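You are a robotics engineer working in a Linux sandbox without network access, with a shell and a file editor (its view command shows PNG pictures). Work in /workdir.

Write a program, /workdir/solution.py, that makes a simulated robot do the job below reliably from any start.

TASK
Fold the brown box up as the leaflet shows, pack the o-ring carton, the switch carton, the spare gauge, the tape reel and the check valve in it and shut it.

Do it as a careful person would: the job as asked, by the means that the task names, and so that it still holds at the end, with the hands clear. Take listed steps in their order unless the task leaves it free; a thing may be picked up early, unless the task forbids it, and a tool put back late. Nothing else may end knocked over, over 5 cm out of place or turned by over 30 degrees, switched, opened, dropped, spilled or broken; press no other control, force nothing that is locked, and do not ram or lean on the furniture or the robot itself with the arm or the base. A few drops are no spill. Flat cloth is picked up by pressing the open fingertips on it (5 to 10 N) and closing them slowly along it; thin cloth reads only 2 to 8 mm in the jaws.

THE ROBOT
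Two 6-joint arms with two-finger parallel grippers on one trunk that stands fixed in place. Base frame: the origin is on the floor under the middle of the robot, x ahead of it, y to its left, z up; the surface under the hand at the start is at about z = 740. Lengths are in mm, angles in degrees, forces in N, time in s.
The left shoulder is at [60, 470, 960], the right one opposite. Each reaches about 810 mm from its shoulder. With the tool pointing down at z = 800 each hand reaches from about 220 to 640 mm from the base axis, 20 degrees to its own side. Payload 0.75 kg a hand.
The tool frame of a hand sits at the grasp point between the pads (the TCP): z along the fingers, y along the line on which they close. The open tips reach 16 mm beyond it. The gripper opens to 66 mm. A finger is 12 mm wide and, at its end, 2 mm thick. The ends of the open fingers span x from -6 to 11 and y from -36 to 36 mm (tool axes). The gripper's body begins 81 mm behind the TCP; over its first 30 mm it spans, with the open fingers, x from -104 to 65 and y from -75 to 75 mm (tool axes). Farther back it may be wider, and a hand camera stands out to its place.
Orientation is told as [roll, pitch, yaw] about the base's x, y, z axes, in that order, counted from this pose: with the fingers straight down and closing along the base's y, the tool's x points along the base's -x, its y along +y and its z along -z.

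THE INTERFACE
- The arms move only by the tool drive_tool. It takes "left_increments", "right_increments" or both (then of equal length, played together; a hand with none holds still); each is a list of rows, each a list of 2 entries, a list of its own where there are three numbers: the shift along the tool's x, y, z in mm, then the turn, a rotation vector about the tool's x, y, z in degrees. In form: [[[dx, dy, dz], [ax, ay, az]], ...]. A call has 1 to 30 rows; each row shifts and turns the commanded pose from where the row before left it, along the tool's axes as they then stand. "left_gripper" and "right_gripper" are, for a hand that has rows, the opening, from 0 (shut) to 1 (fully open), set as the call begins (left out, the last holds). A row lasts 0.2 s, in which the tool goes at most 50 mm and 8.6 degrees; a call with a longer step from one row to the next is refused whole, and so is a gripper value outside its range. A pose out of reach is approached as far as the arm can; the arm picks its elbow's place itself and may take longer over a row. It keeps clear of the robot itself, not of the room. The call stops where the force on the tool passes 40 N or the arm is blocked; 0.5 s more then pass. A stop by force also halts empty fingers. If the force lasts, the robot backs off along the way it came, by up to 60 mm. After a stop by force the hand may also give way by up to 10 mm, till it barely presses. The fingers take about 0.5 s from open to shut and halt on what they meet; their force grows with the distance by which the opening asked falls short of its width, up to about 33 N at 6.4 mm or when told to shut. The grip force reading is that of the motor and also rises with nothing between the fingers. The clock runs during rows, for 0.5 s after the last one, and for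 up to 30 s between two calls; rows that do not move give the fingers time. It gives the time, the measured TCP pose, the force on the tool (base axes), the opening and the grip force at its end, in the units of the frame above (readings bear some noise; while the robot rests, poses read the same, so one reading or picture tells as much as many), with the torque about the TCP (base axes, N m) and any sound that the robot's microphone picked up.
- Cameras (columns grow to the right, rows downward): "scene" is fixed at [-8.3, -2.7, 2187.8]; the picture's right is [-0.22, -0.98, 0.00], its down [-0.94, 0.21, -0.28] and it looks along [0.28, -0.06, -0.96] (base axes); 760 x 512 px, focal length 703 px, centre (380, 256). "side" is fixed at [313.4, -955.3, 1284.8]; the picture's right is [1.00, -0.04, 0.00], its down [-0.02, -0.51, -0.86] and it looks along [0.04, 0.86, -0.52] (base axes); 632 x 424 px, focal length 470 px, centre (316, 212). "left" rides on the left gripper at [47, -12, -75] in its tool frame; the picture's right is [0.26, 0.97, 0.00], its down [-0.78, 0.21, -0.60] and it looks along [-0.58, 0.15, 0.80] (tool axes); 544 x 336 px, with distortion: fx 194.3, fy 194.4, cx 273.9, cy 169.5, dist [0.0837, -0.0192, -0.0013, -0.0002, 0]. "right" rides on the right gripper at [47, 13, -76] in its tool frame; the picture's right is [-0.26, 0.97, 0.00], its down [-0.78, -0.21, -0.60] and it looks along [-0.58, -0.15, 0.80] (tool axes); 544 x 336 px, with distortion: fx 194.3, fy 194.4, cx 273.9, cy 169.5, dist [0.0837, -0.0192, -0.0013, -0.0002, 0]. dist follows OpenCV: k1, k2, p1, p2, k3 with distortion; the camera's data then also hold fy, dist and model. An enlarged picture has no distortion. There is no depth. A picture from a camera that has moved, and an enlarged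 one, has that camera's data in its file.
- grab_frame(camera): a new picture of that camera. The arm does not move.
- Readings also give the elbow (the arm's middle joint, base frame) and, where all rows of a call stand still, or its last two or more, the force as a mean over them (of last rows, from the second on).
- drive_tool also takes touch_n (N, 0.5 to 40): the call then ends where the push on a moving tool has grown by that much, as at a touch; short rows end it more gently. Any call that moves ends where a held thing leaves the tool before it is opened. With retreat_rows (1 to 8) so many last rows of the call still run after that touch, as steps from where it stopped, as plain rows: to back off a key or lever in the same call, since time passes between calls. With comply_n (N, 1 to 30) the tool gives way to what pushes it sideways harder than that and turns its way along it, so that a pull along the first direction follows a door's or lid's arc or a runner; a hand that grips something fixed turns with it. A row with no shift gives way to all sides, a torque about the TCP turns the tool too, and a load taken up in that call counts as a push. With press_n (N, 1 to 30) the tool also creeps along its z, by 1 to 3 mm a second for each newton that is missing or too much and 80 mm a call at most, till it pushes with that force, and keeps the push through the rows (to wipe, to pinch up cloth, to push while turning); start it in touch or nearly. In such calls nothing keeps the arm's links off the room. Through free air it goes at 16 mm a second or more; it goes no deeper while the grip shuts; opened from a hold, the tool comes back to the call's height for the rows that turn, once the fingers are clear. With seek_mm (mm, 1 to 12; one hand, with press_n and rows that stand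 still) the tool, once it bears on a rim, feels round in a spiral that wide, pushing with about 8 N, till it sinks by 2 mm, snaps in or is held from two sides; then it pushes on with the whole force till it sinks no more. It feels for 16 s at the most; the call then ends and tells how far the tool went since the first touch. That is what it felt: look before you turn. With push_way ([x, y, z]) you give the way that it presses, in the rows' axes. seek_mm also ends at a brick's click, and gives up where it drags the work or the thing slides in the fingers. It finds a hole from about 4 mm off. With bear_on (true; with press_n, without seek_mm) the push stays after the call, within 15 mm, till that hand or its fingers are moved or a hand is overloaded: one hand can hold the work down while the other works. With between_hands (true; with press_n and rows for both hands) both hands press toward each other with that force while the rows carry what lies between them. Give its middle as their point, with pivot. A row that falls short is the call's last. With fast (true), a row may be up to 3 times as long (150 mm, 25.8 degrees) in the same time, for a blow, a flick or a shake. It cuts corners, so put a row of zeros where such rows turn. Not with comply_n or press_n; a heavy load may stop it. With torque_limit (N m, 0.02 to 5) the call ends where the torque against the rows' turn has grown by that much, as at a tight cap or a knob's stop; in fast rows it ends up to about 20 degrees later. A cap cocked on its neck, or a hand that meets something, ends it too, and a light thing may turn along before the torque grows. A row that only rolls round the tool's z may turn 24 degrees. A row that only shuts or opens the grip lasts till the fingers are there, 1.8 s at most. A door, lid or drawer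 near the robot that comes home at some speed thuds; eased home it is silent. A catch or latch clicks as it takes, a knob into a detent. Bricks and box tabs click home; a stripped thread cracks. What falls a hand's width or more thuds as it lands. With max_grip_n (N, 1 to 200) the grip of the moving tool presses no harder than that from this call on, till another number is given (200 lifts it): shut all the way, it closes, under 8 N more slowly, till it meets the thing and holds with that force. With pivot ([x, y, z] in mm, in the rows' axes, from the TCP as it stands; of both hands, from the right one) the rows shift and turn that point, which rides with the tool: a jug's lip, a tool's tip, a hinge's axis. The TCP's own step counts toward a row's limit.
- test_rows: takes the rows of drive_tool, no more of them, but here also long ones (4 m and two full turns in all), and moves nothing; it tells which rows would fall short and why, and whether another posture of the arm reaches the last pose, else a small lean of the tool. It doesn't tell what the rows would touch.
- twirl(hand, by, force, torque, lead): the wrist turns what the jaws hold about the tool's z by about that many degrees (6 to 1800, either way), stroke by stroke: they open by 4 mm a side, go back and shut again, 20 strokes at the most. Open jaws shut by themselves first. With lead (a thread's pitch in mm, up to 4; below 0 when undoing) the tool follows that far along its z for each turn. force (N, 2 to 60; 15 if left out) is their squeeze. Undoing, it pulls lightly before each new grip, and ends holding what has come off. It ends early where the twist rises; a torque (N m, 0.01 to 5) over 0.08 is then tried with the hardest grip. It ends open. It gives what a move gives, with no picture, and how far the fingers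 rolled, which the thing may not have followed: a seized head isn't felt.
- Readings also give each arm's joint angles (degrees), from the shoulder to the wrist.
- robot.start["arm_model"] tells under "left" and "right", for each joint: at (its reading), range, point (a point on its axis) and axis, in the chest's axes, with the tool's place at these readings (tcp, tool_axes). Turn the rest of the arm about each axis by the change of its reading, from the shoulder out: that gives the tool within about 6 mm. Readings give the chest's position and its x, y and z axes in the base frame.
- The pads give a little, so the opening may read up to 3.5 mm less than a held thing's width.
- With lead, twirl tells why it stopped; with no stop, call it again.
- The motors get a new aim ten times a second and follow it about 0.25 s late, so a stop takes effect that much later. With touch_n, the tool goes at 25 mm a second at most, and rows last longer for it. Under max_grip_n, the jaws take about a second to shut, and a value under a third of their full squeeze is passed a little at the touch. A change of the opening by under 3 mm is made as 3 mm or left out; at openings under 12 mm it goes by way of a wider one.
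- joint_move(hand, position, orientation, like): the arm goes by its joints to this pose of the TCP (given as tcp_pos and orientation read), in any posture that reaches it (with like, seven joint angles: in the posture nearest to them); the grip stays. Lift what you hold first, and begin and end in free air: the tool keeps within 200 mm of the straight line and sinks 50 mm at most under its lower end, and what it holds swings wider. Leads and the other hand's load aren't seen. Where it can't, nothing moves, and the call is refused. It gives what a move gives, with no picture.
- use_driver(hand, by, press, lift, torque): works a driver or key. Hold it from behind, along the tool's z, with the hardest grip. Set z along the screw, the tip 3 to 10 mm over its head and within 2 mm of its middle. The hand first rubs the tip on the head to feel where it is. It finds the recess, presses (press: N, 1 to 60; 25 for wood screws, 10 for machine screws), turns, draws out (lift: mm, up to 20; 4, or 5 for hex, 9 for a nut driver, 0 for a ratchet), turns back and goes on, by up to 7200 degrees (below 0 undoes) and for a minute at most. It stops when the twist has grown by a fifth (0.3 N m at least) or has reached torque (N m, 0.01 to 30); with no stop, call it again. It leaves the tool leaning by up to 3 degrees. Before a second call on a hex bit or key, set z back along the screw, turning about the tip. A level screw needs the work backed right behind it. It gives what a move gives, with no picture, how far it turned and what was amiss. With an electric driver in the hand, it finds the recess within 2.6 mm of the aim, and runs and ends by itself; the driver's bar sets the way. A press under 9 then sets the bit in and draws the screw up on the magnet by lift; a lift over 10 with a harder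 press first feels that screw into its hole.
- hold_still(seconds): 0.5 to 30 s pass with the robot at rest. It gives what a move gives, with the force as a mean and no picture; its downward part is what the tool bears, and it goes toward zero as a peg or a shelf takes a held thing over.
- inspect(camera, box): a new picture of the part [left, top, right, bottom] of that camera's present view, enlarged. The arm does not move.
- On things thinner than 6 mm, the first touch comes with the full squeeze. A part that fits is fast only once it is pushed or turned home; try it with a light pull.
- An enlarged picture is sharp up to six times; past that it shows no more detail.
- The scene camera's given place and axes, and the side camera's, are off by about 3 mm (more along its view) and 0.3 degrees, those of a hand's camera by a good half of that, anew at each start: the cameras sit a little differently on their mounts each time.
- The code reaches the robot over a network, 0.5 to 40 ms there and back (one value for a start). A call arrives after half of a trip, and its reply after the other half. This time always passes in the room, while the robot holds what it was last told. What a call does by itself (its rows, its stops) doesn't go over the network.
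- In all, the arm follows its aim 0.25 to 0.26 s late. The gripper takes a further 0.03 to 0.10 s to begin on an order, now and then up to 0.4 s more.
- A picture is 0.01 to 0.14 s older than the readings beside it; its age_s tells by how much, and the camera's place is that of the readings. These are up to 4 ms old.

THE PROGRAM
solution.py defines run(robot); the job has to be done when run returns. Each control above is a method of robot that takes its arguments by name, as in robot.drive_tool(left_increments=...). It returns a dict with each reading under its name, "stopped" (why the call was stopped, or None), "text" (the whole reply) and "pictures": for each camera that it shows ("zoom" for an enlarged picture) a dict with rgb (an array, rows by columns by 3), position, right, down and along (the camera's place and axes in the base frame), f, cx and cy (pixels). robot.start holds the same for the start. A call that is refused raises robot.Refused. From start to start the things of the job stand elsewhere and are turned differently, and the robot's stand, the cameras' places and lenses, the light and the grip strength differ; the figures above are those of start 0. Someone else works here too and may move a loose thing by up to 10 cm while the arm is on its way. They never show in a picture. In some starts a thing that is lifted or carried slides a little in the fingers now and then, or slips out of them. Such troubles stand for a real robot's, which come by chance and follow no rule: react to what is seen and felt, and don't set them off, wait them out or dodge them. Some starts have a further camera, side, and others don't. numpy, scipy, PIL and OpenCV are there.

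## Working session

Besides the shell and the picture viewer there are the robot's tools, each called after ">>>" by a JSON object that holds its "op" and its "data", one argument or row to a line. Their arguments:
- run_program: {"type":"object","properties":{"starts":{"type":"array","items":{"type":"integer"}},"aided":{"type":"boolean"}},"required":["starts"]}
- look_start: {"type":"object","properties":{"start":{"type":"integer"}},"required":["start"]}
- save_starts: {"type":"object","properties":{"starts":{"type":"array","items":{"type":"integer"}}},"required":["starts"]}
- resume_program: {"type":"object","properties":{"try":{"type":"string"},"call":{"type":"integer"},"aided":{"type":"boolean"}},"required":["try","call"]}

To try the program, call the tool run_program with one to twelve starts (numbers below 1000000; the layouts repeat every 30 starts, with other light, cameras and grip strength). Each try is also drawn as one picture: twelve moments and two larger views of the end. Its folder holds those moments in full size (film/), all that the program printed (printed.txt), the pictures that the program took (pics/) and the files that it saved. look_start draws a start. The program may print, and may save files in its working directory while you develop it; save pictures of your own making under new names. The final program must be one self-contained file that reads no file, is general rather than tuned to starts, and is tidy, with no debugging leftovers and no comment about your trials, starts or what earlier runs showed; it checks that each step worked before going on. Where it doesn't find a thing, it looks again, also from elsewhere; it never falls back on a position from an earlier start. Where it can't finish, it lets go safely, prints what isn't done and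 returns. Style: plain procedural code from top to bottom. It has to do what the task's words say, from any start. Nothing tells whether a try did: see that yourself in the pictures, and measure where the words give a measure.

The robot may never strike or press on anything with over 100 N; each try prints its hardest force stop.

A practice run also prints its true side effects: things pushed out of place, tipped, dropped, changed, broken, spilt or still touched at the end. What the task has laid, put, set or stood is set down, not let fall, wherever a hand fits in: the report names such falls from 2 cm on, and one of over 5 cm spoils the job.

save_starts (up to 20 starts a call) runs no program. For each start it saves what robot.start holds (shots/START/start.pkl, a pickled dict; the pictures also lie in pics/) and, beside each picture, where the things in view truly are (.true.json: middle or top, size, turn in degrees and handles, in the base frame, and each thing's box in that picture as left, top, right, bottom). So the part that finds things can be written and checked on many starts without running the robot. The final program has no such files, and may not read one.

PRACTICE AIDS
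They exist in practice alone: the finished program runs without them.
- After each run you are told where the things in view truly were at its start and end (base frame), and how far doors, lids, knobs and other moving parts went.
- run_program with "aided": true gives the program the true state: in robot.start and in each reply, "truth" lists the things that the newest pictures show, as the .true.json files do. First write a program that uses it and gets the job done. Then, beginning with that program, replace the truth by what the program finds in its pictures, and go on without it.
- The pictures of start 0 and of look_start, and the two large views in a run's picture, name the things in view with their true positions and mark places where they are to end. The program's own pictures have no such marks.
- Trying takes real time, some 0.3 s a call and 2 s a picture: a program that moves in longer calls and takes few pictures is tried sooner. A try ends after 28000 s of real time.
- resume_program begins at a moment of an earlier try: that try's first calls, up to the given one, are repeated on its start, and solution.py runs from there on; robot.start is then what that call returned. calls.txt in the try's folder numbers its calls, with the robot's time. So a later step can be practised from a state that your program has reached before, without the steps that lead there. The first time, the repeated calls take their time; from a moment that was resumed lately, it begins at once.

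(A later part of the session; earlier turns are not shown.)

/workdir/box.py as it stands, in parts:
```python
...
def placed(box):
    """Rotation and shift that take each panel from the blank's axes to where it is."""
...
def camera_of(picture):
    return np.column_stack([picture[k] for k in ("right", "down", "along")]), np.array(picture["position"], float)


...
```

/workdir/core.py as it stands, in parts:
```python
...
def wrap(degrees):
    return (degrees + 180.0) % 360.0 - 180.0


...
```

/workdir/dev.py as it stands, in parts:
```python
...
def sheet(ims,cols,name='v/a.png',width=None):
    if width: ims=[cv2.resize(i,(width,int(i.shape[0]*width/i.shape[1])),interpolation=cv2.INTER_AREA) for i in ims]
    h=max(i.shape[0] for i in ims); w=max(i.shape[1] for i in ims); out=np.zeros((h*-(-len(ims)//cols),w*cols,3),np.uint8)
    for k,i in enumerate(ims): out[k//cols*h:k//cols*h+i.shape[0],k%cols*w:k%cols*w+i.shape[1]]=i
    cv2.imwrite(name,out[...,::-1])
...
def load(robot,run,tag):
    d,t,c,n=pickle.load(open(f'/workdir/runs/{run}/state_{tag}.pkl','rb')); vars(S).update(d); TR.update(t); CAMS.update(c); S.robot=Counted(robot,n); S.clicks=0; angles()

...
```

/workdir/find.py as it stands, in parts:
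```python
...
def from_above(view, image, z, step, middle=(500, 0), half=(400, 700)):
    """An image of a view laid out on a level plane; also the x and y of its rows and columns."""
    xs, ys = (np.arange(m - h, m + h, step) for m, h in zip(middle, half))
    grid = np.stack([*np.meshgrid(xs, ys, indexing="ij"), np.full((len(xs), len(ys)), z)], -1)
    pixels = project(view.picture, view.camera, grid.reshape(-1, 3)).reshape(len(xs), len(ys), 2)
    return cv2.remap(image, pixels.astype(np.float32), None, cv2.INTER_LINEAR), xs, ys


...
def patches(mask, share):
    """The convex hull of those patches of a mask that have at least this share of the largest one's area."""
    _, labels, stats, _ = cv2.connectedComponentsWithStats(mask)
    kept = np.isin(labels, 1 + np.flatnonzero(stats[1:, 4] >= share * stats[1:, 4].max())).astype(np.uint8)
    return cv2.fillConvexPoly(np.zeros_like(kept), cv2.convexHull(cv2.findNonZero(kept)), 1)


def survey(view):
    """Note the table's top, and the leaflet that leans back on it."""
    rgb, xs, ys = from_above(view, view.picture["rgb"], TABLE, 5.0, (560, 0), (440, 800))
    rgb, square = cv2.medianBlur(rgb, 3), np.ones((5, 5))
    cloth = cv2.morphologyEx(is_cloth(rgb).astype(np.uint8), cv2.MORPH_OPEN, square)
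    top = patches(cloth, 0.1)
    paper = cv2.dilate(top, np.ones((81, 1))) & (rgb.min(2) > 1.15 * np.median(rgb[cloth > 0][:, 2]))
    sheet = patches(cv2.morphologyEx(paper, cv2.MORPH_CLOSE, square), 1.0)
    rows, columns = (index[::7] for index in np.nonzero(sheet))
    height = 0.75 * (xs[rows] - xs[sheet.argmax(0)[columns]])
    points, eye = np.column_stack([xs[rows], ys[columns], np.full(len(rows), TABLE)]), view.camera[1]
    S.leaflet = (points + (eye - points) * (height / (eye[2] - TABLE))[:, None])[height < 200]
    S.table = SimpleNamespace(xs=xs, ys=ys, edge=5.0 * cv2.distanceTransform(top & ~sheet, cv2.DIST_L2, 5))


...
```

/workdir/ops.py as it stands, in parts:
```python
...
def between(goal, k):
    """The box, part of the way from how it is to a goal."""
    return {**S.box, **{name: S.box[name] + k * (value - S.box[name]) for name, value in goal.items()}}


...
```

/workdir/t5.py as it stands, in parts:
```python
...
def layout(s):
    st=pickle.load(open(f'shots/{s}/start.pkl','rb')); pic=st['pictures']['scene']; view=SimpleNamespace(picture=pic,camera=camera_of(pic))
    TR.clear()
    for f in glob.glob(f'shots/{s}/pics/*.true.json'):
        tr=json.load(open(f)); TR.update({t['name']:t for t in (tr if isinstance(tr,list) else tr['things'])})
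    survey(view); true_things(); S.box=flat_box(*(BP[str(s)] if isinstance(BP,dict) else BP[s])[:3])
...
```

```bash
cd /workdir && cat lid.py dev.py solution.py tools.py t5.py t7.py
```

```text
# How the lid comes over: the angles of the back wall and of the lid's crease, and how far from that it is pushed.
SWING = np.array([(0, 0, 125), (42, 24, 120), (70, 29, 80), (90, 38, 40), (90, 64, 40), (90, 80, 40), (90, 90, 40)], float)


def lid_state(k, flap=None):
    back, lid = (np.interp(k, range(len(SWING)), [S.box[name], *column[1:]]) for name, column in zip(("back", "lid"), SWING.T))
    return {**S.box, "back": back, "lid": lid, "flap": S.box["flap"] if flap is None else flap}


def front_hand():
    return HANDS[int(np.cos(np.radians(S.box["yaw"])) > 0)]


def clash(poses, boxes, skip):
    """How near a hand comes to the card, other than the panels it is to touch, as both move."""
    names = [name for name in PANELS if name not in skip]
    return shortfall(min(room(pose, card_points(box, names)) for pose, box in zip(poses, boxes)), 0, 10)


def poke_pose(name, box, spot, way, veer, tilt, roll):
    """Shut fingertips on a spot of a panel's outer face, leaning toward the box's back (1) or front (-1)."""
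    R, t = placed(box)[name]
    axes = lean(S.box["yaw"] + 90 * way + veer, tilt, roll)
    tip = R @ [*spot, -1.5] + t + axes @ (np.tanh(4 * R[:, 2] @ axes) * [-5.5, -2, 0])
    while name == "lid" and room((tip, axes, 0), np.linspace((-30, 302.5, 0), (30, 302.5, 0), 13) @ R.T + t) < 1:
        tip -= R[:, 2]
    return tip + max(0.0, TABLE + 18 - tip[2]) * UP, axes, 0


def rim_pose(*way):
    return poke_pose("rim", S.box, (0, -145), 1, *way)


def push_pose(k, *way):
    return poke_pose("lid", lid_state(k), (0, 139.6 + np.interp(k, range(len(SWING)), SWING[:, 2])), -1, *way)


def tuck_pose(k, flap, *way):
    return poke_pose("flap", lid_state(k, flap), (0, 325), 1, *way)


def plan_lid():
    """How one hand holds the rim and tucks the flap in, and how the other pushes the lid over."""
    pushes, tucks = (0, 1, 2, 3, 4, 6), ((4, None), (4, 115), (5, 105))

    def push_poses(hand, *way):
        return [push_pose(k, *way) for k in pushes]

    def tuck_poses(hand, *way):
        return [tuck_pose(*state, *way) for state in tucks] + [rim_pose(*way)]
    leans = [(veer, tilt, roll) for veer in (-30, -15, 0, 15, 30) for tilt in (50, 57) for roll in (0, 180)]
    push = ranked([((way[0] / 40) ** 2 + clash(push_poses(0, *way), map(lid_state, pushes), ["lid", "flap"]), other(front_hand()), *way)
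                   for way in leans], push_poses, [around()])[0]
    tuck = ranked([((way[0] / 30) ** 2 + clash(tuck_poses(0, *way), [lid_state(*state) for state in tucks], ["flap"]), front_hand(), *way)
                   for way in leans], tuck_poses, [around()])[0]
    return push[0] + tuck[0], push[1], tuck[1]


def hold_rim(hand, *way):
    p, R, _ = rim_pose(*way)
    move(hand, (p + 8 * UP, R), pace=10)
    settle(hand)
    move(hand, p, (p, R, -12 * UP), pace=4)


def flap_pose(shift, slant, lag, flip, k):
    """Fingers astride the flap as the lid is lifted; they lag behind its turn by so many degrees."""
    R, t = placed(lid_state(k, S.box["flap"] - lag * k))["flap"]
    return R @ [shift, 329, 0] + t, frame(turn(R[:, 2], slant) @ -R[:, 1], flip * R[:, 2]), 10


def lift_lid():
    """With the box held by its rim, take the lid by its flap and lift it so that it stays off the table."""
    def poses(hand, *way):
        p, R, _ = flap_pose(*way, 0)
        return [(p - 40 * R[:, 2], R, 30)] + [flap_pose(*way, k) for k in (0, 0.5, 1)]
    options = [((slant / 40) ** 2 + (shift / 50) ** 2 + (lag / 25) ** 2, other(front_hand()), shift, slant, lag, flip)
               for shift in (-30, 0, 30) for slant in (-30, -15, 0, 15, 30) for lag in (0, 7, 14, 21) for flip in (1, -1)]
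    (cost, (hand, *way)), hold = ranked(options, poses, [around()])[0], plan_lid()[2]
    note("lift", round(cost, 2), hand, way, hold)
    go({hand: poses(hand, *way)[0], hold[0]: raised(rim_pose(*hold[1:]), 30)})
    look_close(*HANDS)
    hold_rim(*hold)
    move(hand, flap_pose(*way, 0)[:2], pace=8)
    move(hand, grip=0, wait=7, max_grip_n=10)
    snap("grip", 250, hand)
    move(hand, *[flap_pose(*way, k)[:2] for k in np.linspace(0, 1, 20)], pace=10)
    snap("up", 250, hand)
    move(hand, *[flap_pose(*way, k)[:2] for k in np.linspace(1, 0.4, 10)], pace=10)
    move(hand, grip=30, wait=3)
    p, R, _ = S.arm[hand].goal
    move(hand, p - 50 * R[:, 2], pace=12, wait=0)
    let_go(hold[0])
    S.box.update(lid_state(0.35))


def shut_lid():
    """Push the lid over, guide its flap in behind the front wall and press it shut."""
    cost, (back, *push_way), (front, *tuck_way) = plan_lid()
    note("lid", round(cost, 2), push_way, tuck_way)
    rear = unit(box_point(0, 1) - box_point(0, 0))

    def push(k, force=0.0):
        return (*push_pose(k, *push_way)[:2], force * placed(lid_state(k))["lid"][0][:, 2])

    def tuck(k, flap, gap=0.0):
        (p, R, _), inward = tuck_pose(k, flap, *tuck_way), placed(lid_state(k, flap))["flap"][0][:, 2]
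        return p - gap * inward, R, (flap - S.box["flap"]) / 20 * inward
    p, R, _ = push(0)
    p -= min(8.0, p[2] - TABLE - 18) * UP
    go({back: (p + 80 * rear + 20 * UP, R, 0), front: raised(rim_pose(*tuck_way), 30)})
    look_close(front)
    hold_rim(front, *tuck_way)
    move(back, p + 80 * rear, p, pace=10)
    snap("under", 250, back)
    for k in (1, 2, 3, 4):
        move(back, *[push(j, 0.4 * j) for j in np.linspace(k - 1, k, 10)], pace=7)
        snap("push", 220, back)
    p = S.arm[front].goal[0]
    move(front, (p, None, REST), p + 6 * UP, p + 10 * UP - 45 * rear, tuck(4, S.box["flap"], 25), tuck(4, S.box["flap"], 10), pace=8)
    settle(front)
    snap("near", 150, front)
    move(front, *[tuck(4, flap) for flap in np.linspace(S.box["flap"], 115, 12)], pace=4)
    snap("tucked", 150, front)
    show(back)
    steps = np.linspace(0, 1, 10)
    drive({front: route(front, [tuck(4 + j, 115 - 10 * j) for j in steps], 5), back: route(back, [push(4 + j, 2) for j in steps], 5)})
    snap("in", 150, front)
    p, R, _ = S.arm[front].goal
    move(front, (p - 50 * R[:, 2], R, REST), pace=8, wait=0)
    snap("left", 150, back)
    move(back, *[push(k, 2) for k in np.linspace(5, 6, 6)], push(6, 8), pace=4)
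    snap("pressed", 150, back)
    let_go(back)
    snap("end", 150, back)
    S.box.update(lid_state(6, 90), **{"wing+": 90, "wing-": 90})
import pickle,json,time
np.set_printoptions(precision=1,suppress=True,linewidth=170)
TR={}
def heard(r):
    for t in r.get('truth',[]): TR[t['name']]=t
    for l in r['text'].split('\n'):
        if not l.startswith(('time_s','left_','right_','chest','left joints allow','right joints allow','taken','stops so far')) and 'times;' not in l: print('  !!',l[:200])
SHORT={'right side':'side+','left side':'side-','right front ear':'front ear+','left front ear':'front ear-','right back ear':'back ear+','left back ear':'back ear-','front wall':'front','wall top':'rim','inner wall':'inner','back wall':'back','lid':'lid','lid flap':'flap','right lid wing':'wing+','left lid wing':'wing-'}
AB=lambda n:''.join(w[0] for w in n[:-1].split()).upper()+n[-1] if n[-1] in '+-' else n
def true_angles(): return {SHORT[n[10:]]:t['now'] for n,t in TR.items() if 'now' in t}
LAST={}
def angles():
    ta=true_angles(); b=TR.get('brown box'); r=' '.join('%s=%.0f'%(AB(n),a) for n,a in ta.items() if abs(a-LAST.get(n,0))>.9); LAST.update({n:a for n,a in ta.items() if abs(a-LAST.get(n,0))>.9})
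    if b:
        v=np.r_[b['centre'],b['yaw']]
        if abs(wrap(v-LAST.get('b',0))).max()>.9: LAST['b']=v; r+=' box %s'%v
    return r
def show(h,tag=''):
    p,R=where(h); b=TR.get('brown box',{}); g=S.arm[h].goal
    print(tag,h[0],'d',p-g[0],'rot',np.degrees(rotvec(R@g[1].T)),'F',np.array(S.reply.get(h+'_mean force',S.reply[h+'_contact_force'])),'w',S.reply[h+'_gripper_width'],S.reply[h+'_grasp_force'],'|',angles())
def proj(pic,P):
    D=np.asarray(P,float)-np.asarray(pic['position']); z=D@pic['along']
    return pic['cx']+pic['f']*(D@pic['right'])/z,pic['cy']+pic['f']*(D@pic['down'])/z
CAMS={}
def zoom(cam,P,half):
    if cam not in CAMS: CAMS[cam]=S.robot.start['pictures'].get(cam) or S.robot.grab_frame(camera=cam)['pictures'][cam]
    pic=CAMS[cam]; P=np.array(P,float); u,v=proj(pic,P); w=pic['f']*half/np.linalg.norm(P-pic['position']); H,W=pic['rgb'].shape[:2]
    r=S.robot.inspect(camera=cam,box=[int(max(0,u-w)),int(max(0,v-w*.67)),int(min(W,u+w)),int(min(H,v+w*.67))]); heard(r)
    return r['pictures']['zoom']
NS=[0]
def snap(tag,half=170,hand=None):
    NS[0]+=1; im=np.ascontiguousarray(zoom('side',(S.arm[hand].goal[0]+box_point(0,0,30))/2 if hand else box_point(0,0,30),half)['rgb'][...,::-1]); im=cv2.resize(im,(600,400),interpolation=cv2.INTER_AREA)
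    cv2.putText(im,tag,(4,18),0,.6,(0,0,255),2); cv2.imwrite('snap%02d.png'%NS[0],im)
    if hand: show(hand,tag)
    else: print(tag,angles())
def overlay(view,camera,box,reach=3,scale=None):
    scale=scale or (2 if view.picture['rgb'].shape[1]<600 else 1)
    im=view.picture['rgb'].copy(); im[np.isnan(view.card),2]+=40
    im=cv2.resize(im,None,fx=scale,fy=scale,interpolation=cv2.INTER_CUBIC); poses=placed(box)
    for name,(R,t) in poses.items():
        P=np.c_[np.array(PANELS[name][3],float),np.zeros(len(PANELS[name][3]))]; P[:,2]=1.5*np.sign((camera[1]-t)@R[:,2])
        P=np.concatenate([np.linspace(a,b,14) for a,b in zip(P,np.roll(P,-1,0))])@R.T+t
        ok=((P-camera[1])@camera[0][:,2]>20)&(first_hit(poses,camera[1],P,name)>.97)
        px=(project(view.picture,camera,P)+.5)*scale-.5
        for a,b,o,o2 in zip(px,px[1:],ok,ok[1:]):
            if o and o2 and abs(a).max()<5000 and abs(b).max()<5000: cv2.line(im,tuple((a*16).astype(int)),tuple((b*16).astype(int)),(0,255,0),1,cv2.LINE_AA,4)
    for name,local,px,n in find_edges(view,camera,poses,reach):
        for p in px: cv2.circle(im,tuple(((p+.5)*scale-.5).round().astype(int)),1,(255,0,0),-1)
    return im
def sheet(ims,cols,name='v/a.png',width=None):
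    if width: ims=[cv2.resize(i,(width,int(i.shape[0]*width/i.shape[1])),interpolation=cv2.INTER_AREA) for i in ims]
    h=max(i.shape[0] for i in ims); w=max(i.shape[1] for i in ims); out=np.zeros((h*-(-len(ims)//cols),w*cols,3),np.uint8)
    for k,i in enumerate(ims): out[k//cols*h:k//cols*h+i.shape[0],k%cols*w:k%cols*w+i.shape[1]]=i
    cv2.imwrite(name,out[...,::-1])
NV=[0]
def seen(views,cameras,slack=None,agree=None):
    NV[0]+=1; sheet([overlay(v,c,S.box) for v,c in zip(views,cameras)],min(3,len(views)),'look%02d.jpg'%NV[0],660)
    b=TR.get('brown box'); ta=true_angles()
    if b: print('look%02d'%NV[0],''.join((v.hand or 's')[0] for v in views),sum(agree.values()) if agree else '',np.concatenate([np.zeros(0)]+[k for v,k in zip(views,slack.reshape(-1,6)) if v.hand]) if slack is not None else '','err',np.array([S.box['x']-b['centre'][0],S.box['y']-b['centre'][1],wrap(S.box['yaw']-b['yaw'])]),' '.join('%s=%.0f(%.0f)'%(AB(n),S.box[n],ta.get(n,0)) for n in list(PANELS)[1:] if abs(S.box[n]-ta.get(n,0))>3.5 and n not in ('rim','inner')))
class Counted:
    def __init__(s,robot,n=0): s.r,s.n,s.start,s.Refused=robot,n,robot.start,robot.Refused
    def __getattr__(s,k):
        def f(**a):
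            r=getattr(s.r,k)(**a); s.n+=1; return r
        return f
def save(tag):
    d=dict(vars(S)); r=d.pop('robot'); pickle.dump((d,TR,CAMS,r.n),open(f'state_{tag}.pkl','wb')); print('== saved',tag,'at call',r.n)
def load(robot,run,tag):
    d,t,c,n=pickle.load(open(f'/workdir/runs/{run}/state_{tag}.pkl','rb')); vars(S).update(d); TR.update(t); CAMS.update(c); S.robot=Counted(robot,n); S.clicks=0; angles()

def true_place(n):
    t=TR[n]; c=np.array(t['centre'][:2],float); yaw=t['yaw']
    if n=='spare gauge': c=c+7.5*rot_z(np.radians(yaw))[:2,1]; yaw-=90
    return (*c,yaw)
def true_things(): S.things={n:true_place(n) for n in THINGS if n in TR}
def seen_things():
    if TR: print('things',' '.join('%s %s%s'%(n[:2],np.array(S.things[n]).round().astype(int),(np.array(S.things[n][:2])-true_place(n)[:2]).round().astype(int) if n in TR else '') if n in S.things else n[:2]+' MISSING' for n in THINGS))
def note(*a): print(*a)
def why(hand,poses):
    solved=[inverse(hand,p,R) for p,R,_ in poses]; q=np.array([s[0] for s in solved])
    c=np.vstack([p+(lambda c:c[c[:,2]<-1])(hand_solid(w)[1])@R.T for p,R,w in poses])
    return 'span %.0f lift %.0f pitch %.0f..%.0f r4 %.0f..%.0f r6 %.0f..%.0f jump %.0f plat %.0f tab %.0f'%(max(s[1] for s in solved),q[:,1].max(),q[:,4].min(),q[:,4].max(),q[:,3].min(),q[:,3].max(),q[:,5].min(),q[:,5].max(),abs(np.diff(q,axis=0)).max(),np.maximum(c[:,0]-175,c[:,2]-855).min(),c[:,2].min()-TABLE)
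for f in ('core','box','plan','see','find','ops','pack','lid','dev'): exec(open(f'/workdir/{f}.py').read())
def run(robot):
    load(robot,'057_start11','packed')
    S.things={}
    lift_lid(); look_over('back','lid','flap'); save('lifted'); print(angles())
    if S.box['back']+S.box['lid']<10: return
    shut_lid()
    park(); heard(S.robot.hold_still(seconds=5)); snap('final',150)
for f in ('core','box','plan','see','find','ops','pack','lid','dev'): exec(open(f'/workdir/{f}.py').read())
import json,time
MOUNT={'left':(turn([-31.15,-23.97,72.4],1),np.array([44.8,-12.55,-91.6])),'right':(turn([-25.64,-33.35,100.78],1),np.array([44.6,12.25,-91.8]))}
def hand_from(h,pic):
    c=camera_of(pic); U,_,V=np.linalg.svd(c[0]@MOUNT[h][0].T); R=U@V; return c[1]-R@MOUNT[h][1],R
exec(open('/workdir/tools.py').read())
import glob
BP=json.load(open('boxpose.json'))
def layout(s):
    st=pickle.load(open(f'shots/{s}/start.pkl','rb')); pic=st['pictures']['scene']; view=SimpleNamespace(picture=pic,camera=camera_of(pic))
    TR.clear()
    for f in glob.glob(f'shots/{s}/pics/*.true.json'):
        tr=json.load(open(f)); TR.update({t['name']:t for t in (tr if isinstance(tr,list) else tr['things'])})
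    survey(view); true_things(); S.box=flat_box(*(BP[str(s)] if isinstance(BP,dict) else BP[s])[:3])
if __name__=='__main__':
  for s in range(20):
    layout(s); m=1 if np.cos(np.radians(S.box['yaw']))<0 else -1; Y=180 if m>0 else 0
    zone=footprint([S.box,flat_box(400,m*100,Y),flat_box(385,m*15,Y)]); print(s,np.array([S.box[k] for k in POSE]),len(S.things))
    t0=time.time()
    for n in S.things:
        c=(np.array(S.things[n][:2])@zone[:,:2].T+zone[:,2]).max()
        if c<75:
            p=plan_carry(n,free_places(n,zone),False); print('   move',n[:6],np.array(S.things[n]),'%.1f'%p[0],p[1],p[2],np.array(p[3])); S.things[n]=p[3]
    S.box=flat_box(380,m*10,Y); S.box.update({k:90 for k in PANELS if k not in('base','back','lid')},flap=60)
    for n in S.things:
        p=plan_carry(n,box_places(n),True)
        if p[0]>5:
            q=plan_carry(n,free_places(n,zone),False); print('   stage',n[:6],np.array(S.things[n]),'%.1f -> %.1f'%(p[0],q[0]),q[1],q[2],np.array(q[3])); S.things[n]=q[3]; p=plan_carry(n,box_places(n),True)
        print('   pack',n[:6],'%.1f'%p[0],p[1],p[2],((np.array([*p[3][:2],0])-box_point(0,0))@rot_z(np.radians(Y)))[:2]) if p[0]>2.5 else 0; S.things[n]=p[3]
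    print('   t',round(time.time()-t0))
exec(open('/workdir/tools.py').read())
import sys
S.leaflet=np.array([(595+.7*z,y,TABLE+z) for y in range(-200,300,10) for z in range(0,200,10)],float); S.things={}
UPS={'side+':92,'side-':92,**{n:-40 for n in PANELS if 'ear' in n}}
EARS={'side+':92,'side-':92,**{n:93 for n in PANELS if 'ear' in n}}
TRAY={**EARS,'front':90,'rim':90,'inner':90}
def at(x,y,yaw,st): S.box={**flat_box(x,y,yaw),**st}
def cost(op,x,y,yaw):
    k,n=op.split(':')
    if k=='pinch': at(x,y,yaw,{} if 'side' in n else EARS if n=='inner' else TRAY); return plan_pinch(n)[0]
    if k=='bend': at(x,y,yaw,{**({} if 'side' in n else TRAY),n:20}); return plan_bend(n,{n:166 if 'side' in n else 115 if n=='flap' else 170})[0]
    if k=='ear': at(x,y,yaw,UPS); return plan_ear(n,140)[0]
    if k=='squeeze': at(x,y,yaw,{**EARS,n:70}); return plan_squeeze(n)[0]
    if k=='roll': at(x,y,yaw,{**EARS,'inner':10}); return plan_roll()[0]
if __name__=='__main__':
    xs,ys,yaws=eval(sys.argv[1])
    for op in sys.argv[2:]:
        t0=time.time(); print(op,'y=',ys)
        for x in xs: print('  x',x,' | '.join(' '.join('%4.1f'%min(99,cost(op,x,y,yaw)) for y in ys) for yaw in yaws),flush=True)
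        print('  t %.0f'%(time.time()-t0))
```

View /workdir/start0/pics/000_scene.png

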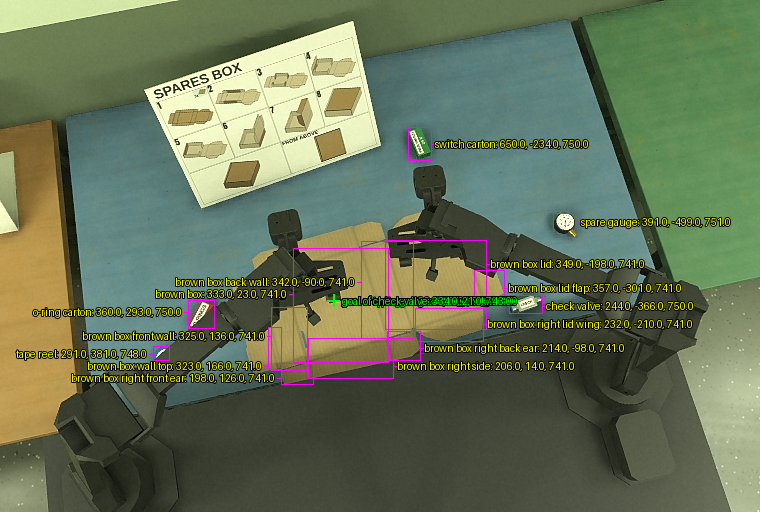

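```bash
cd /workdir && grep -h "^look.. s" runs/0[3-5]*/printed.txt | awk '{print $2,$3}' | sort | awk '{a[$1]=a[$1]" "$2} END{for(k in a) print k":"a[k]}' | cut -c1-700; cat runs/057_start11/printed.txt | cut -c1-170 | head -70; ls runs | tail -20
```

```text
ss: 192 196 209 216 220 228 230 246 256 266 272 277 300 301 349 355 390 402 404 405 408 410 418 422 422 433 442 448 459 461 461 477 499 561 575 589 602 616 623 653 654
s: 122 122 127 133 134 135 139 140 141 141 142 143 145 147 155 156 157 162 169 170 174 178 191 193 196 198 200 201 202 202 203 204 204 204 206 207 210 214 269 279 283 284 286 286 289 294 294 295 301 302 305 306 307 307 309 314 315 317 317 318 318 321 322 322 323 324 326 326 331 331 345 348 348 352 352 367 396 397 397 400 400 400 402 408 439 447 461 464 464 464 465 466 466 466 468 470 6 7
squeeze back ear+ 0.73 right [0, 1] ('left', -55, 0, -40, 15, 0)
look01 r 34 [-0.  -0.   0.1 -0.3  0.3  0.1] err [-2.9  2.4  0.7] BE-=85(80)
145 r d [ 1.4 -0.8  1. ] rot [-0.   0.3 -0.4] F [-1.2 -3.7  1.5] w 39.2 0.1 | BE+=142
178 r d [ 2.7 -1.5  1. ] rot [ 0.1 -0.1 -0.3] F [ 2.2  1.5 -0.2] w 7.8 15.2 | BE+=172 box [ 389.   22.  742. -179.]
120 r d [-0.5  0.4  1.5] rot [-0.   0.  -0.3] F [ 2.1  4.7 -1.6] w 44.0 0.7 | BE+=121 box [ 389.   22.  741. -179.]
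look02 s 134 [] err [-2.6  1.9  0.8] BE+=90(96) BE-=85(80)
look03 ss 196 [] err [-2.5  2.   0.8] BE-=85(80)
BE+=96
squeeze back ear- 1.34 right [24, -1] ('left', 55, 0, -20, 15, -90)
look04 r 32 [ 0.   0.1  0.   0.2 -0.  -0. ] err [-2.4  1.7  0.7] 
145 r d [ 1.2 -1.3  0.8] rot [-0.2  0.2 -0. ] F [-2.2 -2.3  0.8] w 36.5 0.1 | BE-=142
178 r d [-1.3 -0.2  0. ] rot [-0.4  0.2  0.4] F [-7.  -5.7  2.1] w 7.8 13.2 | BE-=172
120 r d [0.5 0.8 1.6] rot [ 0.  -0.3  0.2] F [ 5.4  3.6 -2.4] w 43.5 0.3 | BE-=117
look05 s 141 [] err [-2.6  2.6  0.7] 
look06 ss 192 [] err [-2.6  2.7  0.7] 
BE-=96 box [ 389.   21.  741. -179.]
== saved squeezed at call 534
carry tape reel 0.0 left (0, 0, 0, 0) [421.4  59.7  91.7]
  seen 0.95 [ 0.2 -0.5] 0
gripped l d [ 1.6 -0.3  0.6] rot [-0.  -0.2  0.4] F [ 2.5  0.  -0.4] w 50.5 14.6 | 
over l d [ 0.9 -1.7  1.7] rot [-0.3 -0.3  0.3] F [-3.5  4.   0.1] w 50.5 13.6 | 
down l d [ 0.7  1.3 -0.7] rot [-0.2  0.  -0. ] F [-0.4 -0.2  4.7] w 50.5 13.3 | 
carry o-ring carton 0.0 left (0, 0, 0, 0) [347.4  57.6  91.7]
  seen 0.9 [-0.5  0.2] 0
gripped l d [-2.1 -0.4 -1. ] rot [0.3 0.1 0.1] F [-0.2  0.2  1.3] w 38.9 15.6 | 
over l d [-1.9 -2.1  2.1] rot [-0.2 -0.5  0.1] F [-2.7  3.6  0.1] w 38.9 15.4 | 
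down l d [-0.5  0.4 -1.4] rot [0.3 0.2 0.1] F [0.2 0.3 3.4] w 38.9 15.0 | 
carry spare gauge 0.19 right (180, 10, 0, 0) [433.7 -18.9  91.7]
  seen 0.9 [ 0.2 -2. ] 6
gripped r d [-0.6 -1.1 -0.9] rot [0.  0.1 0. ] F [0.3 0.  4.1] w 41.0 14.7 | 
over r d [ 1.4 -0.5 -0.4] rot [-0.3 -0.1 -0. ] F [-4.7 -5.4 -0.4] w 41.0 14.4 | 
down r d [-0.8 -2.3 -2.1] rot [-0.2  0.   0.1] F [-0.2 -0.7  3.6] w 41.0 14.6 | 
carry switch carton 0.47 right (180, 0, 0, 0) [381.6 -15.4  91.7]
  seen 0.91 [ 0.2 -1.2] -2
gripped r d [-2.4  0.5  0.2] rot [-0.2  0.4  0.2] F [-0.2 -0.2  1.9] w 29.2 15.9 | 
over r d [-2.2  0.6  0.2] rot [-0.1 -0.2  0.7] F [-3.5 -5.2 -0.2] w 29.2 16.1 | 
down r d [-0.1  2.1  8.1] rot [ 0.5 -0.3  0.3] F [-2.4 -4.1 12.3] w 29.2 16.1 | 
carry check valve 0.58 right (180, 0, 0, 0) [335.6 -16.8  91.7]
  seen 0.88 [ 0.2 -0.5] 0
gripped r d [ 0.7  1.1 -0.6] rot [ 0.2 -0.2 -0. ] F [-3.  -0.6  1. ] w 23.2 15.0 | 
over r d [-1.4 -0.  -2.7] rot [0.1 0.1 0.1] F [ 0.8  0.6 -0.3] w 23.2 15.0 | 
down r d [-0.8 -3.8 -1.2] rot [-0.6  0.6 -0.5] F [-1.4 -2.4  0.3] w 23.2 15.0 | 
look07 s 147 [] err [-2.7  2.7  0.7] 
look08 s 143 [] err [-2.7  2.8  0.7] 
{'front ear+': 89.6, 'side+': 89.3, 'front': 89.5, 'back ear+': 94.9, 'wing+': 92.2, 'rim': 91.1, 'inner': 88.1, 'back': 0.0, 'lid': -0.0, 'flap': 60.4, 'front ear-': 89.
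== saved packed at call 627
045_start11
046_start11
047_start11
048_start11
049_start11
050_start11
051_start11
052_start0
052_start13
052_start17
052_start18
052_start4
052_start7
052_start8
053_start11
054_start11
055_start11
056_start11
057_start11
058_start11
```

```bash
cd /workdir && cat > t10.py <<'E'
exec(open('/workdir/t5.py').read().split("if __name__")[0])
for s in range(20):
    layout(s); m=1 if np.cos(np.radians(S.box['yaw']))<0 else -1; Y=180 if m>0 else 0
    t=S.table; cols=abs(t.ys)<450; front=np.median(t.xs[(t.edge[:,cols]>0).argmax(0)])
    foot=S.leaflet[S.leaflet[:,2]<TABLE+15]
    goal=dict(x=max(405,front+180),y=110*m,yaw=S.box['yaw']+wrap(Y-S.box['yaw']))
    d=[];pl=[]
    for k in np.linspace(0,1,6):
        P=np.vstack([GRIDS[n]@R.T+tt for n,(R,tt) in placed(between(goal,k)).items()])
        d.append(cKDTree(foot[:,:2]).query(P[:,:2])[0].min()); pl.append(P[:,0].min())
    print(s,np.array([S.box[k] for k in POSE]),'front',front,'foot %.0f y %.0f..%.0f'%(foot[:,0].min(),foot[:,1].min(),foot[:,1].max()),np.array(d).round(),np.array(pl).round())
E
python3 t10.py
```

```text
0 [ 333.3   23.  -175.9] front 280.0 foot 605 y -159..337 [139. 110.  80.  52.  23.   1.] [172. 199. 226. 253. 279. 306.]
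1 [ 456.    87.8 -177. ] front 250.0 foot 720 y -319..170 [106. 112. 118. 124. 130. 136.] [297. 293. 289. 284. 280. 276.]
2 [423.1  66.  145.1] front 200.0 foot 620 y -164..369 [18. 28. 43. 60. 73. 70.] [148. 164. 184. 208. 234. 251.]
3 [438.1  29.1 163.8] front 250.0 foot 620 y -125..312 [21. 28. 28. 32. 36. 37.] [225. 236. 249. 261. 272. 276.]
4 [455.6 -91.4  12.6] front 245.0 foot 620 y -145..375 [ 6. 14. 21. 28. 35. 41.] [257. 262. 267. 272. 273. 271.]
5 [423.2 -63.1 -19.2] front 260.0 foot 675 y -370..134 [56. 64. 72. 80. 88. 92.] [239. 247. 256. 266. 276. 286.]
6 [478.1 175.  162.4] front 310.0 foot 685 y -375..256 [82. 84. 84. 81. 71. 54.] [259. 276. 293. 311. 328. 336.]
7 [440.5 -67.7  -2.8] front 200.0 foot 655 y -233..248 [62. 69. 75. 82. 89. 96.] [282. 276. 269. 263. 257. 251.]
8 [ 410.2   28.3 -166.9] front 300.0 foot 705 y -90..376 [128. 119. 108.  97.  87.  71.] [234. 252. 270. 289. 308. 326.]
9 [ 454.7   92.6 -174.5] front 310.0 foot 730 y -315..181 [118. 116. 114. 112. 111. 109.] [291. 300. 309. 318. 327. 336.]
10 [408.5  97.2 157.7] front 305.0 foot 620 y -250..305 [84. 76. 68. 47. 24.  2.] [172. 204. 237. 272. 307. 331.]
11 [451.2  28.7 179.7] front 250.0 foot 615 y -197..298 [17. 21. 30. 36. 39. 44.] [296. 292. 288. 284. 280. 276.]
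12 [495.   30.6 169.9] front 240.0 foot 725 y -165..333 [ 66.  85. 105. 123. 138. 151.] [307. 301. 295. 289. 278. 266.]
13 [368.9 111.8 176.4] front 225.0 foot 595 y -355..135 [112. 102.  91.  80.  70.  59.] [209. 218. 226. 234. 242. 251.]
14 [ 425.2   56.  -166.6] front 325.0 foot 675 y -232..313 [73. 68. 63. 50. 33. 16.] [248. 268. 289. 310. 331. 351.]
15 [ 436.3   49.9 -163.7] front 325.0 foot 650 y -171..394 [78. 71. 55. 34. 13.  2.] [255. 274. 293. 312. 332. 351.]
16 [ 431.5   35.1 -171.6] front 245.0 foot 630 y -135..385 [30. 35. 39. 43. 48. 51.] [263. 264. 266. 268. 270. 271.]
17 [479.8 164.1 178.5] front 245.0 foot 640 y -120..393 [25. 35. 44. 54. 63. 73.] [323. 313. 302. 292. 281. 271.]
18 [ 385.2   20.9 -159.7] front 200.0 foot 660 y -224..281 [ 56.  67.  80.  90. 101. 107.] [200. 208. 218. 229. 240. 251.]
19 [397.4  44.9 149.7] front 200.0 foot 635 y -320..148 [44. 56. 67. 75. 78. 76.] [135. 156. 179. 205. 234. 251.]
```

```bash
cd /workdir && cat > t10.py <<'E'
exec(open('/workdir/t5.py').read().split("if __name__")[0])
ims=[]
for s in (0,10,14,15):
    layout(s); st=pickle.load(open(f'shots/{s}/start.pkl','rb')); pic=st['pictures']['scene']; view=SimpleNamespace(picture=pic,camera=camera_of(pic))
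    rgb,xs,ys=from_above(view,pic['rgb'],TABLE,2.5,(560,0),(440,800))
    e=cv2.resize((S.table.edge>0).astype(np.uint8),rgb.shape[1::-1],interpolation=cv2.INTER_NEAREST)
    rgb=rgb.copy(); rgb[cv2.morphologyEx(e,cv2.MORPH_GRADIENT,np.ones((2,2)))>0]=(255,0,0)
    for x in range(200,800,100): rgb[np.searchsorted(xs,x),::4]=(255,255,0)
    ims.append(rgb[::-1,::-1])
    t=S.table; print(s,t.xs[(t.edge>0).argmax(0)][40:280:20])
sheet(ims,2)
E
python3 t10.py
```

```text
0 [270. 270. 275. 275. 275. 280. 280. 285. 285. 285. 290. 290.]
10 [405. 385. 370. 355. 335. 320. 305. 285. 270. 255. 250. 320.]
14 [250. 250. 255. 275. 290. 310. 325. 340. 360. 375. 395. 410.]
15 [300. 300. 300. 300. 300. 305. 325. 345. 365. 385. 405. 430.]
```

View /workdir/v/a.png

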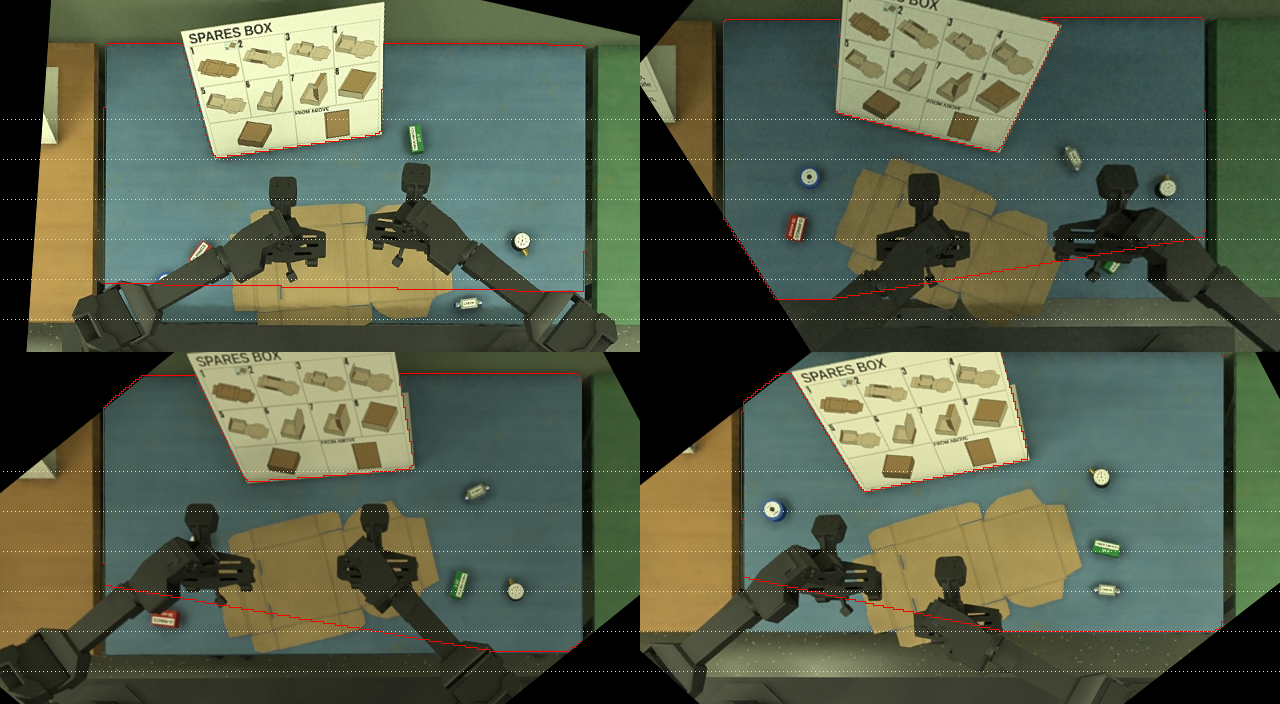

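```bash
cd /workdir && python3 - <<'E'
s=open('find.py').read()
s=s.replace('''    top = patches(cloth, 0.1)
''','''    top, (column, row, width, depth) = np.zeros_like(cloth), cv2.boundingRect(patches(cloth, 0.005))
    top[row:row + depth, column:column + width] = 1
''')
s=s.replace("S.table = SimpleNamespace(xs=xs, ys=ys, edge=","S.table = SimpleNamespace(xs=xs, ys=ys, front=xs[row], edge=")
open('find.py','w').write(s)
E
cat > t10.py <<'E'
exec(open('/workdir/t5.py').read().split("if __name__")[0])
for s in range(20):
    layout(s); m=1 if np.cos(np.radians(S.box['yaw']))<0 else -1; Y=180 if m>0 else 0
    t=S.table; front=t.front; r,c=np.nonzero(t.edge)
    foot=S.leaflet[S.leaflet[:,2]<TABLE+15]
    goal=dict(x=max(405,front+178),y=110*m,yaw=S.box['yaw']+wrap(Y-S.box['yaw']))
    d=[];pl=[]
    for k in np.linspace(0,1,6):
        P=np.vstack([GRIDS[n]@R.T+tt for n,(R,tt) in placed(between(goal,k)).items()])
        d.append(cKDTree(foot[:,:2]).query(P[:,:2])[0].min()); pl.append(P[:,0].min())
    print(s,np.array([S.box[k] for k in POSE]),'front',front,t.xs[r.max()],t.ys[c.min()],t.ys[c.max()],'foot %.0f y %.0f..%.0f'%(foot[:,0].min(),foot[:,1].min(),foot[:,1].max()),np.array(d).round(),np.array(pl).round())
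E
python3 t10.py
```

```text
0 [ 333.3   23.  -175.9] front 190.0 885.0 -665.0 535.0 foot 605 y -159..337 [139. 120. 102.  84.  65.  47.] [172. 188. 204. 220. 235. 251.]
1 [ 456.    87.8 -177. ] front 245.0 945.0 -605.0 595.0 foot 720 y -319..170 [106. 113. 121. 128. 135. 143.] [297. 292. 286. 280. 274. 269.]
2 [423.1  66.  145.1] front 200.0 895.0 -610.0 480.0 foot 620 y -164..369 [18. 28. 43. 60. 73. 70.] [148. 164. 184. 208. 234. 251.]
3 [438.1  29.1 163.8] front 250.0 940.0 -605.0 585.0 foot 620 y -125..312 [21. 28. 29. 33. 37. 39.] [225. 236. 248. 260. 271. 274.]
4 [455.6 -91.4  12.6] front 245.0 945.0 -605.0 595.0 foot 620 y -145..375 [ 6. 14. 22. 30. 37. 43.] [257. 261. 266. 271. 272. 269.]
5 [423.2 -63.1 -19.2] front 250.0 950.0 -620.0 580.0 foot 675 y -370..134 [ 56.  66.  77.  87.  97. 103.] [239. 245. 251. 258. 267. 274.]
6 [478.1 175.  162.4] front 310.0 995.0 -560.0 640.0 foot 685 y -375..256 [82. 84. 85. 82. 72. 56.] [259. 275. 292. 310. 326. 334.]
7 [440.5 -67.7  -2.8] front 200.0 900.0 -560.0 640.0 foot 655 y -233..248 [62. 69. 75. 82. 89. 96.] [282. 276. 269. 263. 257. 251.]
8 [ 410.2   28.3 -166.9] front 245.0 940.0 -560.0 635.0 foot 705 y -90..376 [128. 130. 130. 131. 132. 128.] [234. 240. 247. 255. 262. 269.]
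9 [ 454.7   92.6 -174.5] front 300.0 995.0 -610.0 595.0 foot 730 y -315..181 [118. 119. 119. 120. 120. 121.] [291. 298. 305. 311. 317. 324.]
10 [408.5  97.2 157.7] front 250.0 950.0 -615.0 585.0 foot 620 y -250..305 [84. 87. 90. 80. 69. 50.] [172. 193. 214. 237. 262. 274.]
11 [451.2  28.7 179.7] front 245.0 940.0 -605.0 590.0 foot 615 y -197..298 [17. 22. 33. 40. 45. 51.] [296. 291. 285. 280. 274. 269.]
12 [495.   30.6 169.9] front 235.0 940.0 -505.0 695.0 foot 725 y -165..333 [ 66.  87. 107. 127. 144. 158.] [307. 300. 292. 285. 272. 259.]
13 [368.9 111.8 176.4] front 190.0 880.0 -565.0 630.0 foot 595 y -355..135 [112. 102.  91.  80.  70.  59.] [209. 218. 226. 234. 242. 251.]
14 [ 425.2   56.  -166.6] front 245.0 940.0 -655.0 535.0 foot 675 y -232..313 [73. 85. 96. 99. 98. 98.] [248. 252. 256. 261. 265. 269.]
15 [ 436.3   49.9 -163.7] front 300.0 995.0 -660.0 540.0 foot 650 y -171..394 [78. 76. 66. 50. 34. 19.] [255. 268. 282. 296. 310. 324.]
16 [ 431.5   35.1 -171.6] front 245.0 945.0 -605.0 595.0 foot 630 y -135..385 [30. 36. 40. 44. 49. 53.] [263. 264. 265. 267. 268. 269.]
17 [479.8 164.1 178.5] front 245.0 940.0 -505.0 695.0 foot 640 y -120..393 [25. 35. 45. 55. 65. 75.] [323. 312. 301. 290. 280. 269.]
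18 [ 385.2   20.9 -159.7] front 200.0 895.0 -595.0 600.0 foot 660 y -224..281 [ 56.  67.  80.  90. 101. 107.] [200. 208. 218. 229. 240. 251.]
19 [397.4  44.9 149.7] front 200.0 895.0 -665.0 530.0 foot 635 y -320..148 [44. 56. 67. 75. 78. 76.] [135. 156. 179. 205. 234. 251.]
```

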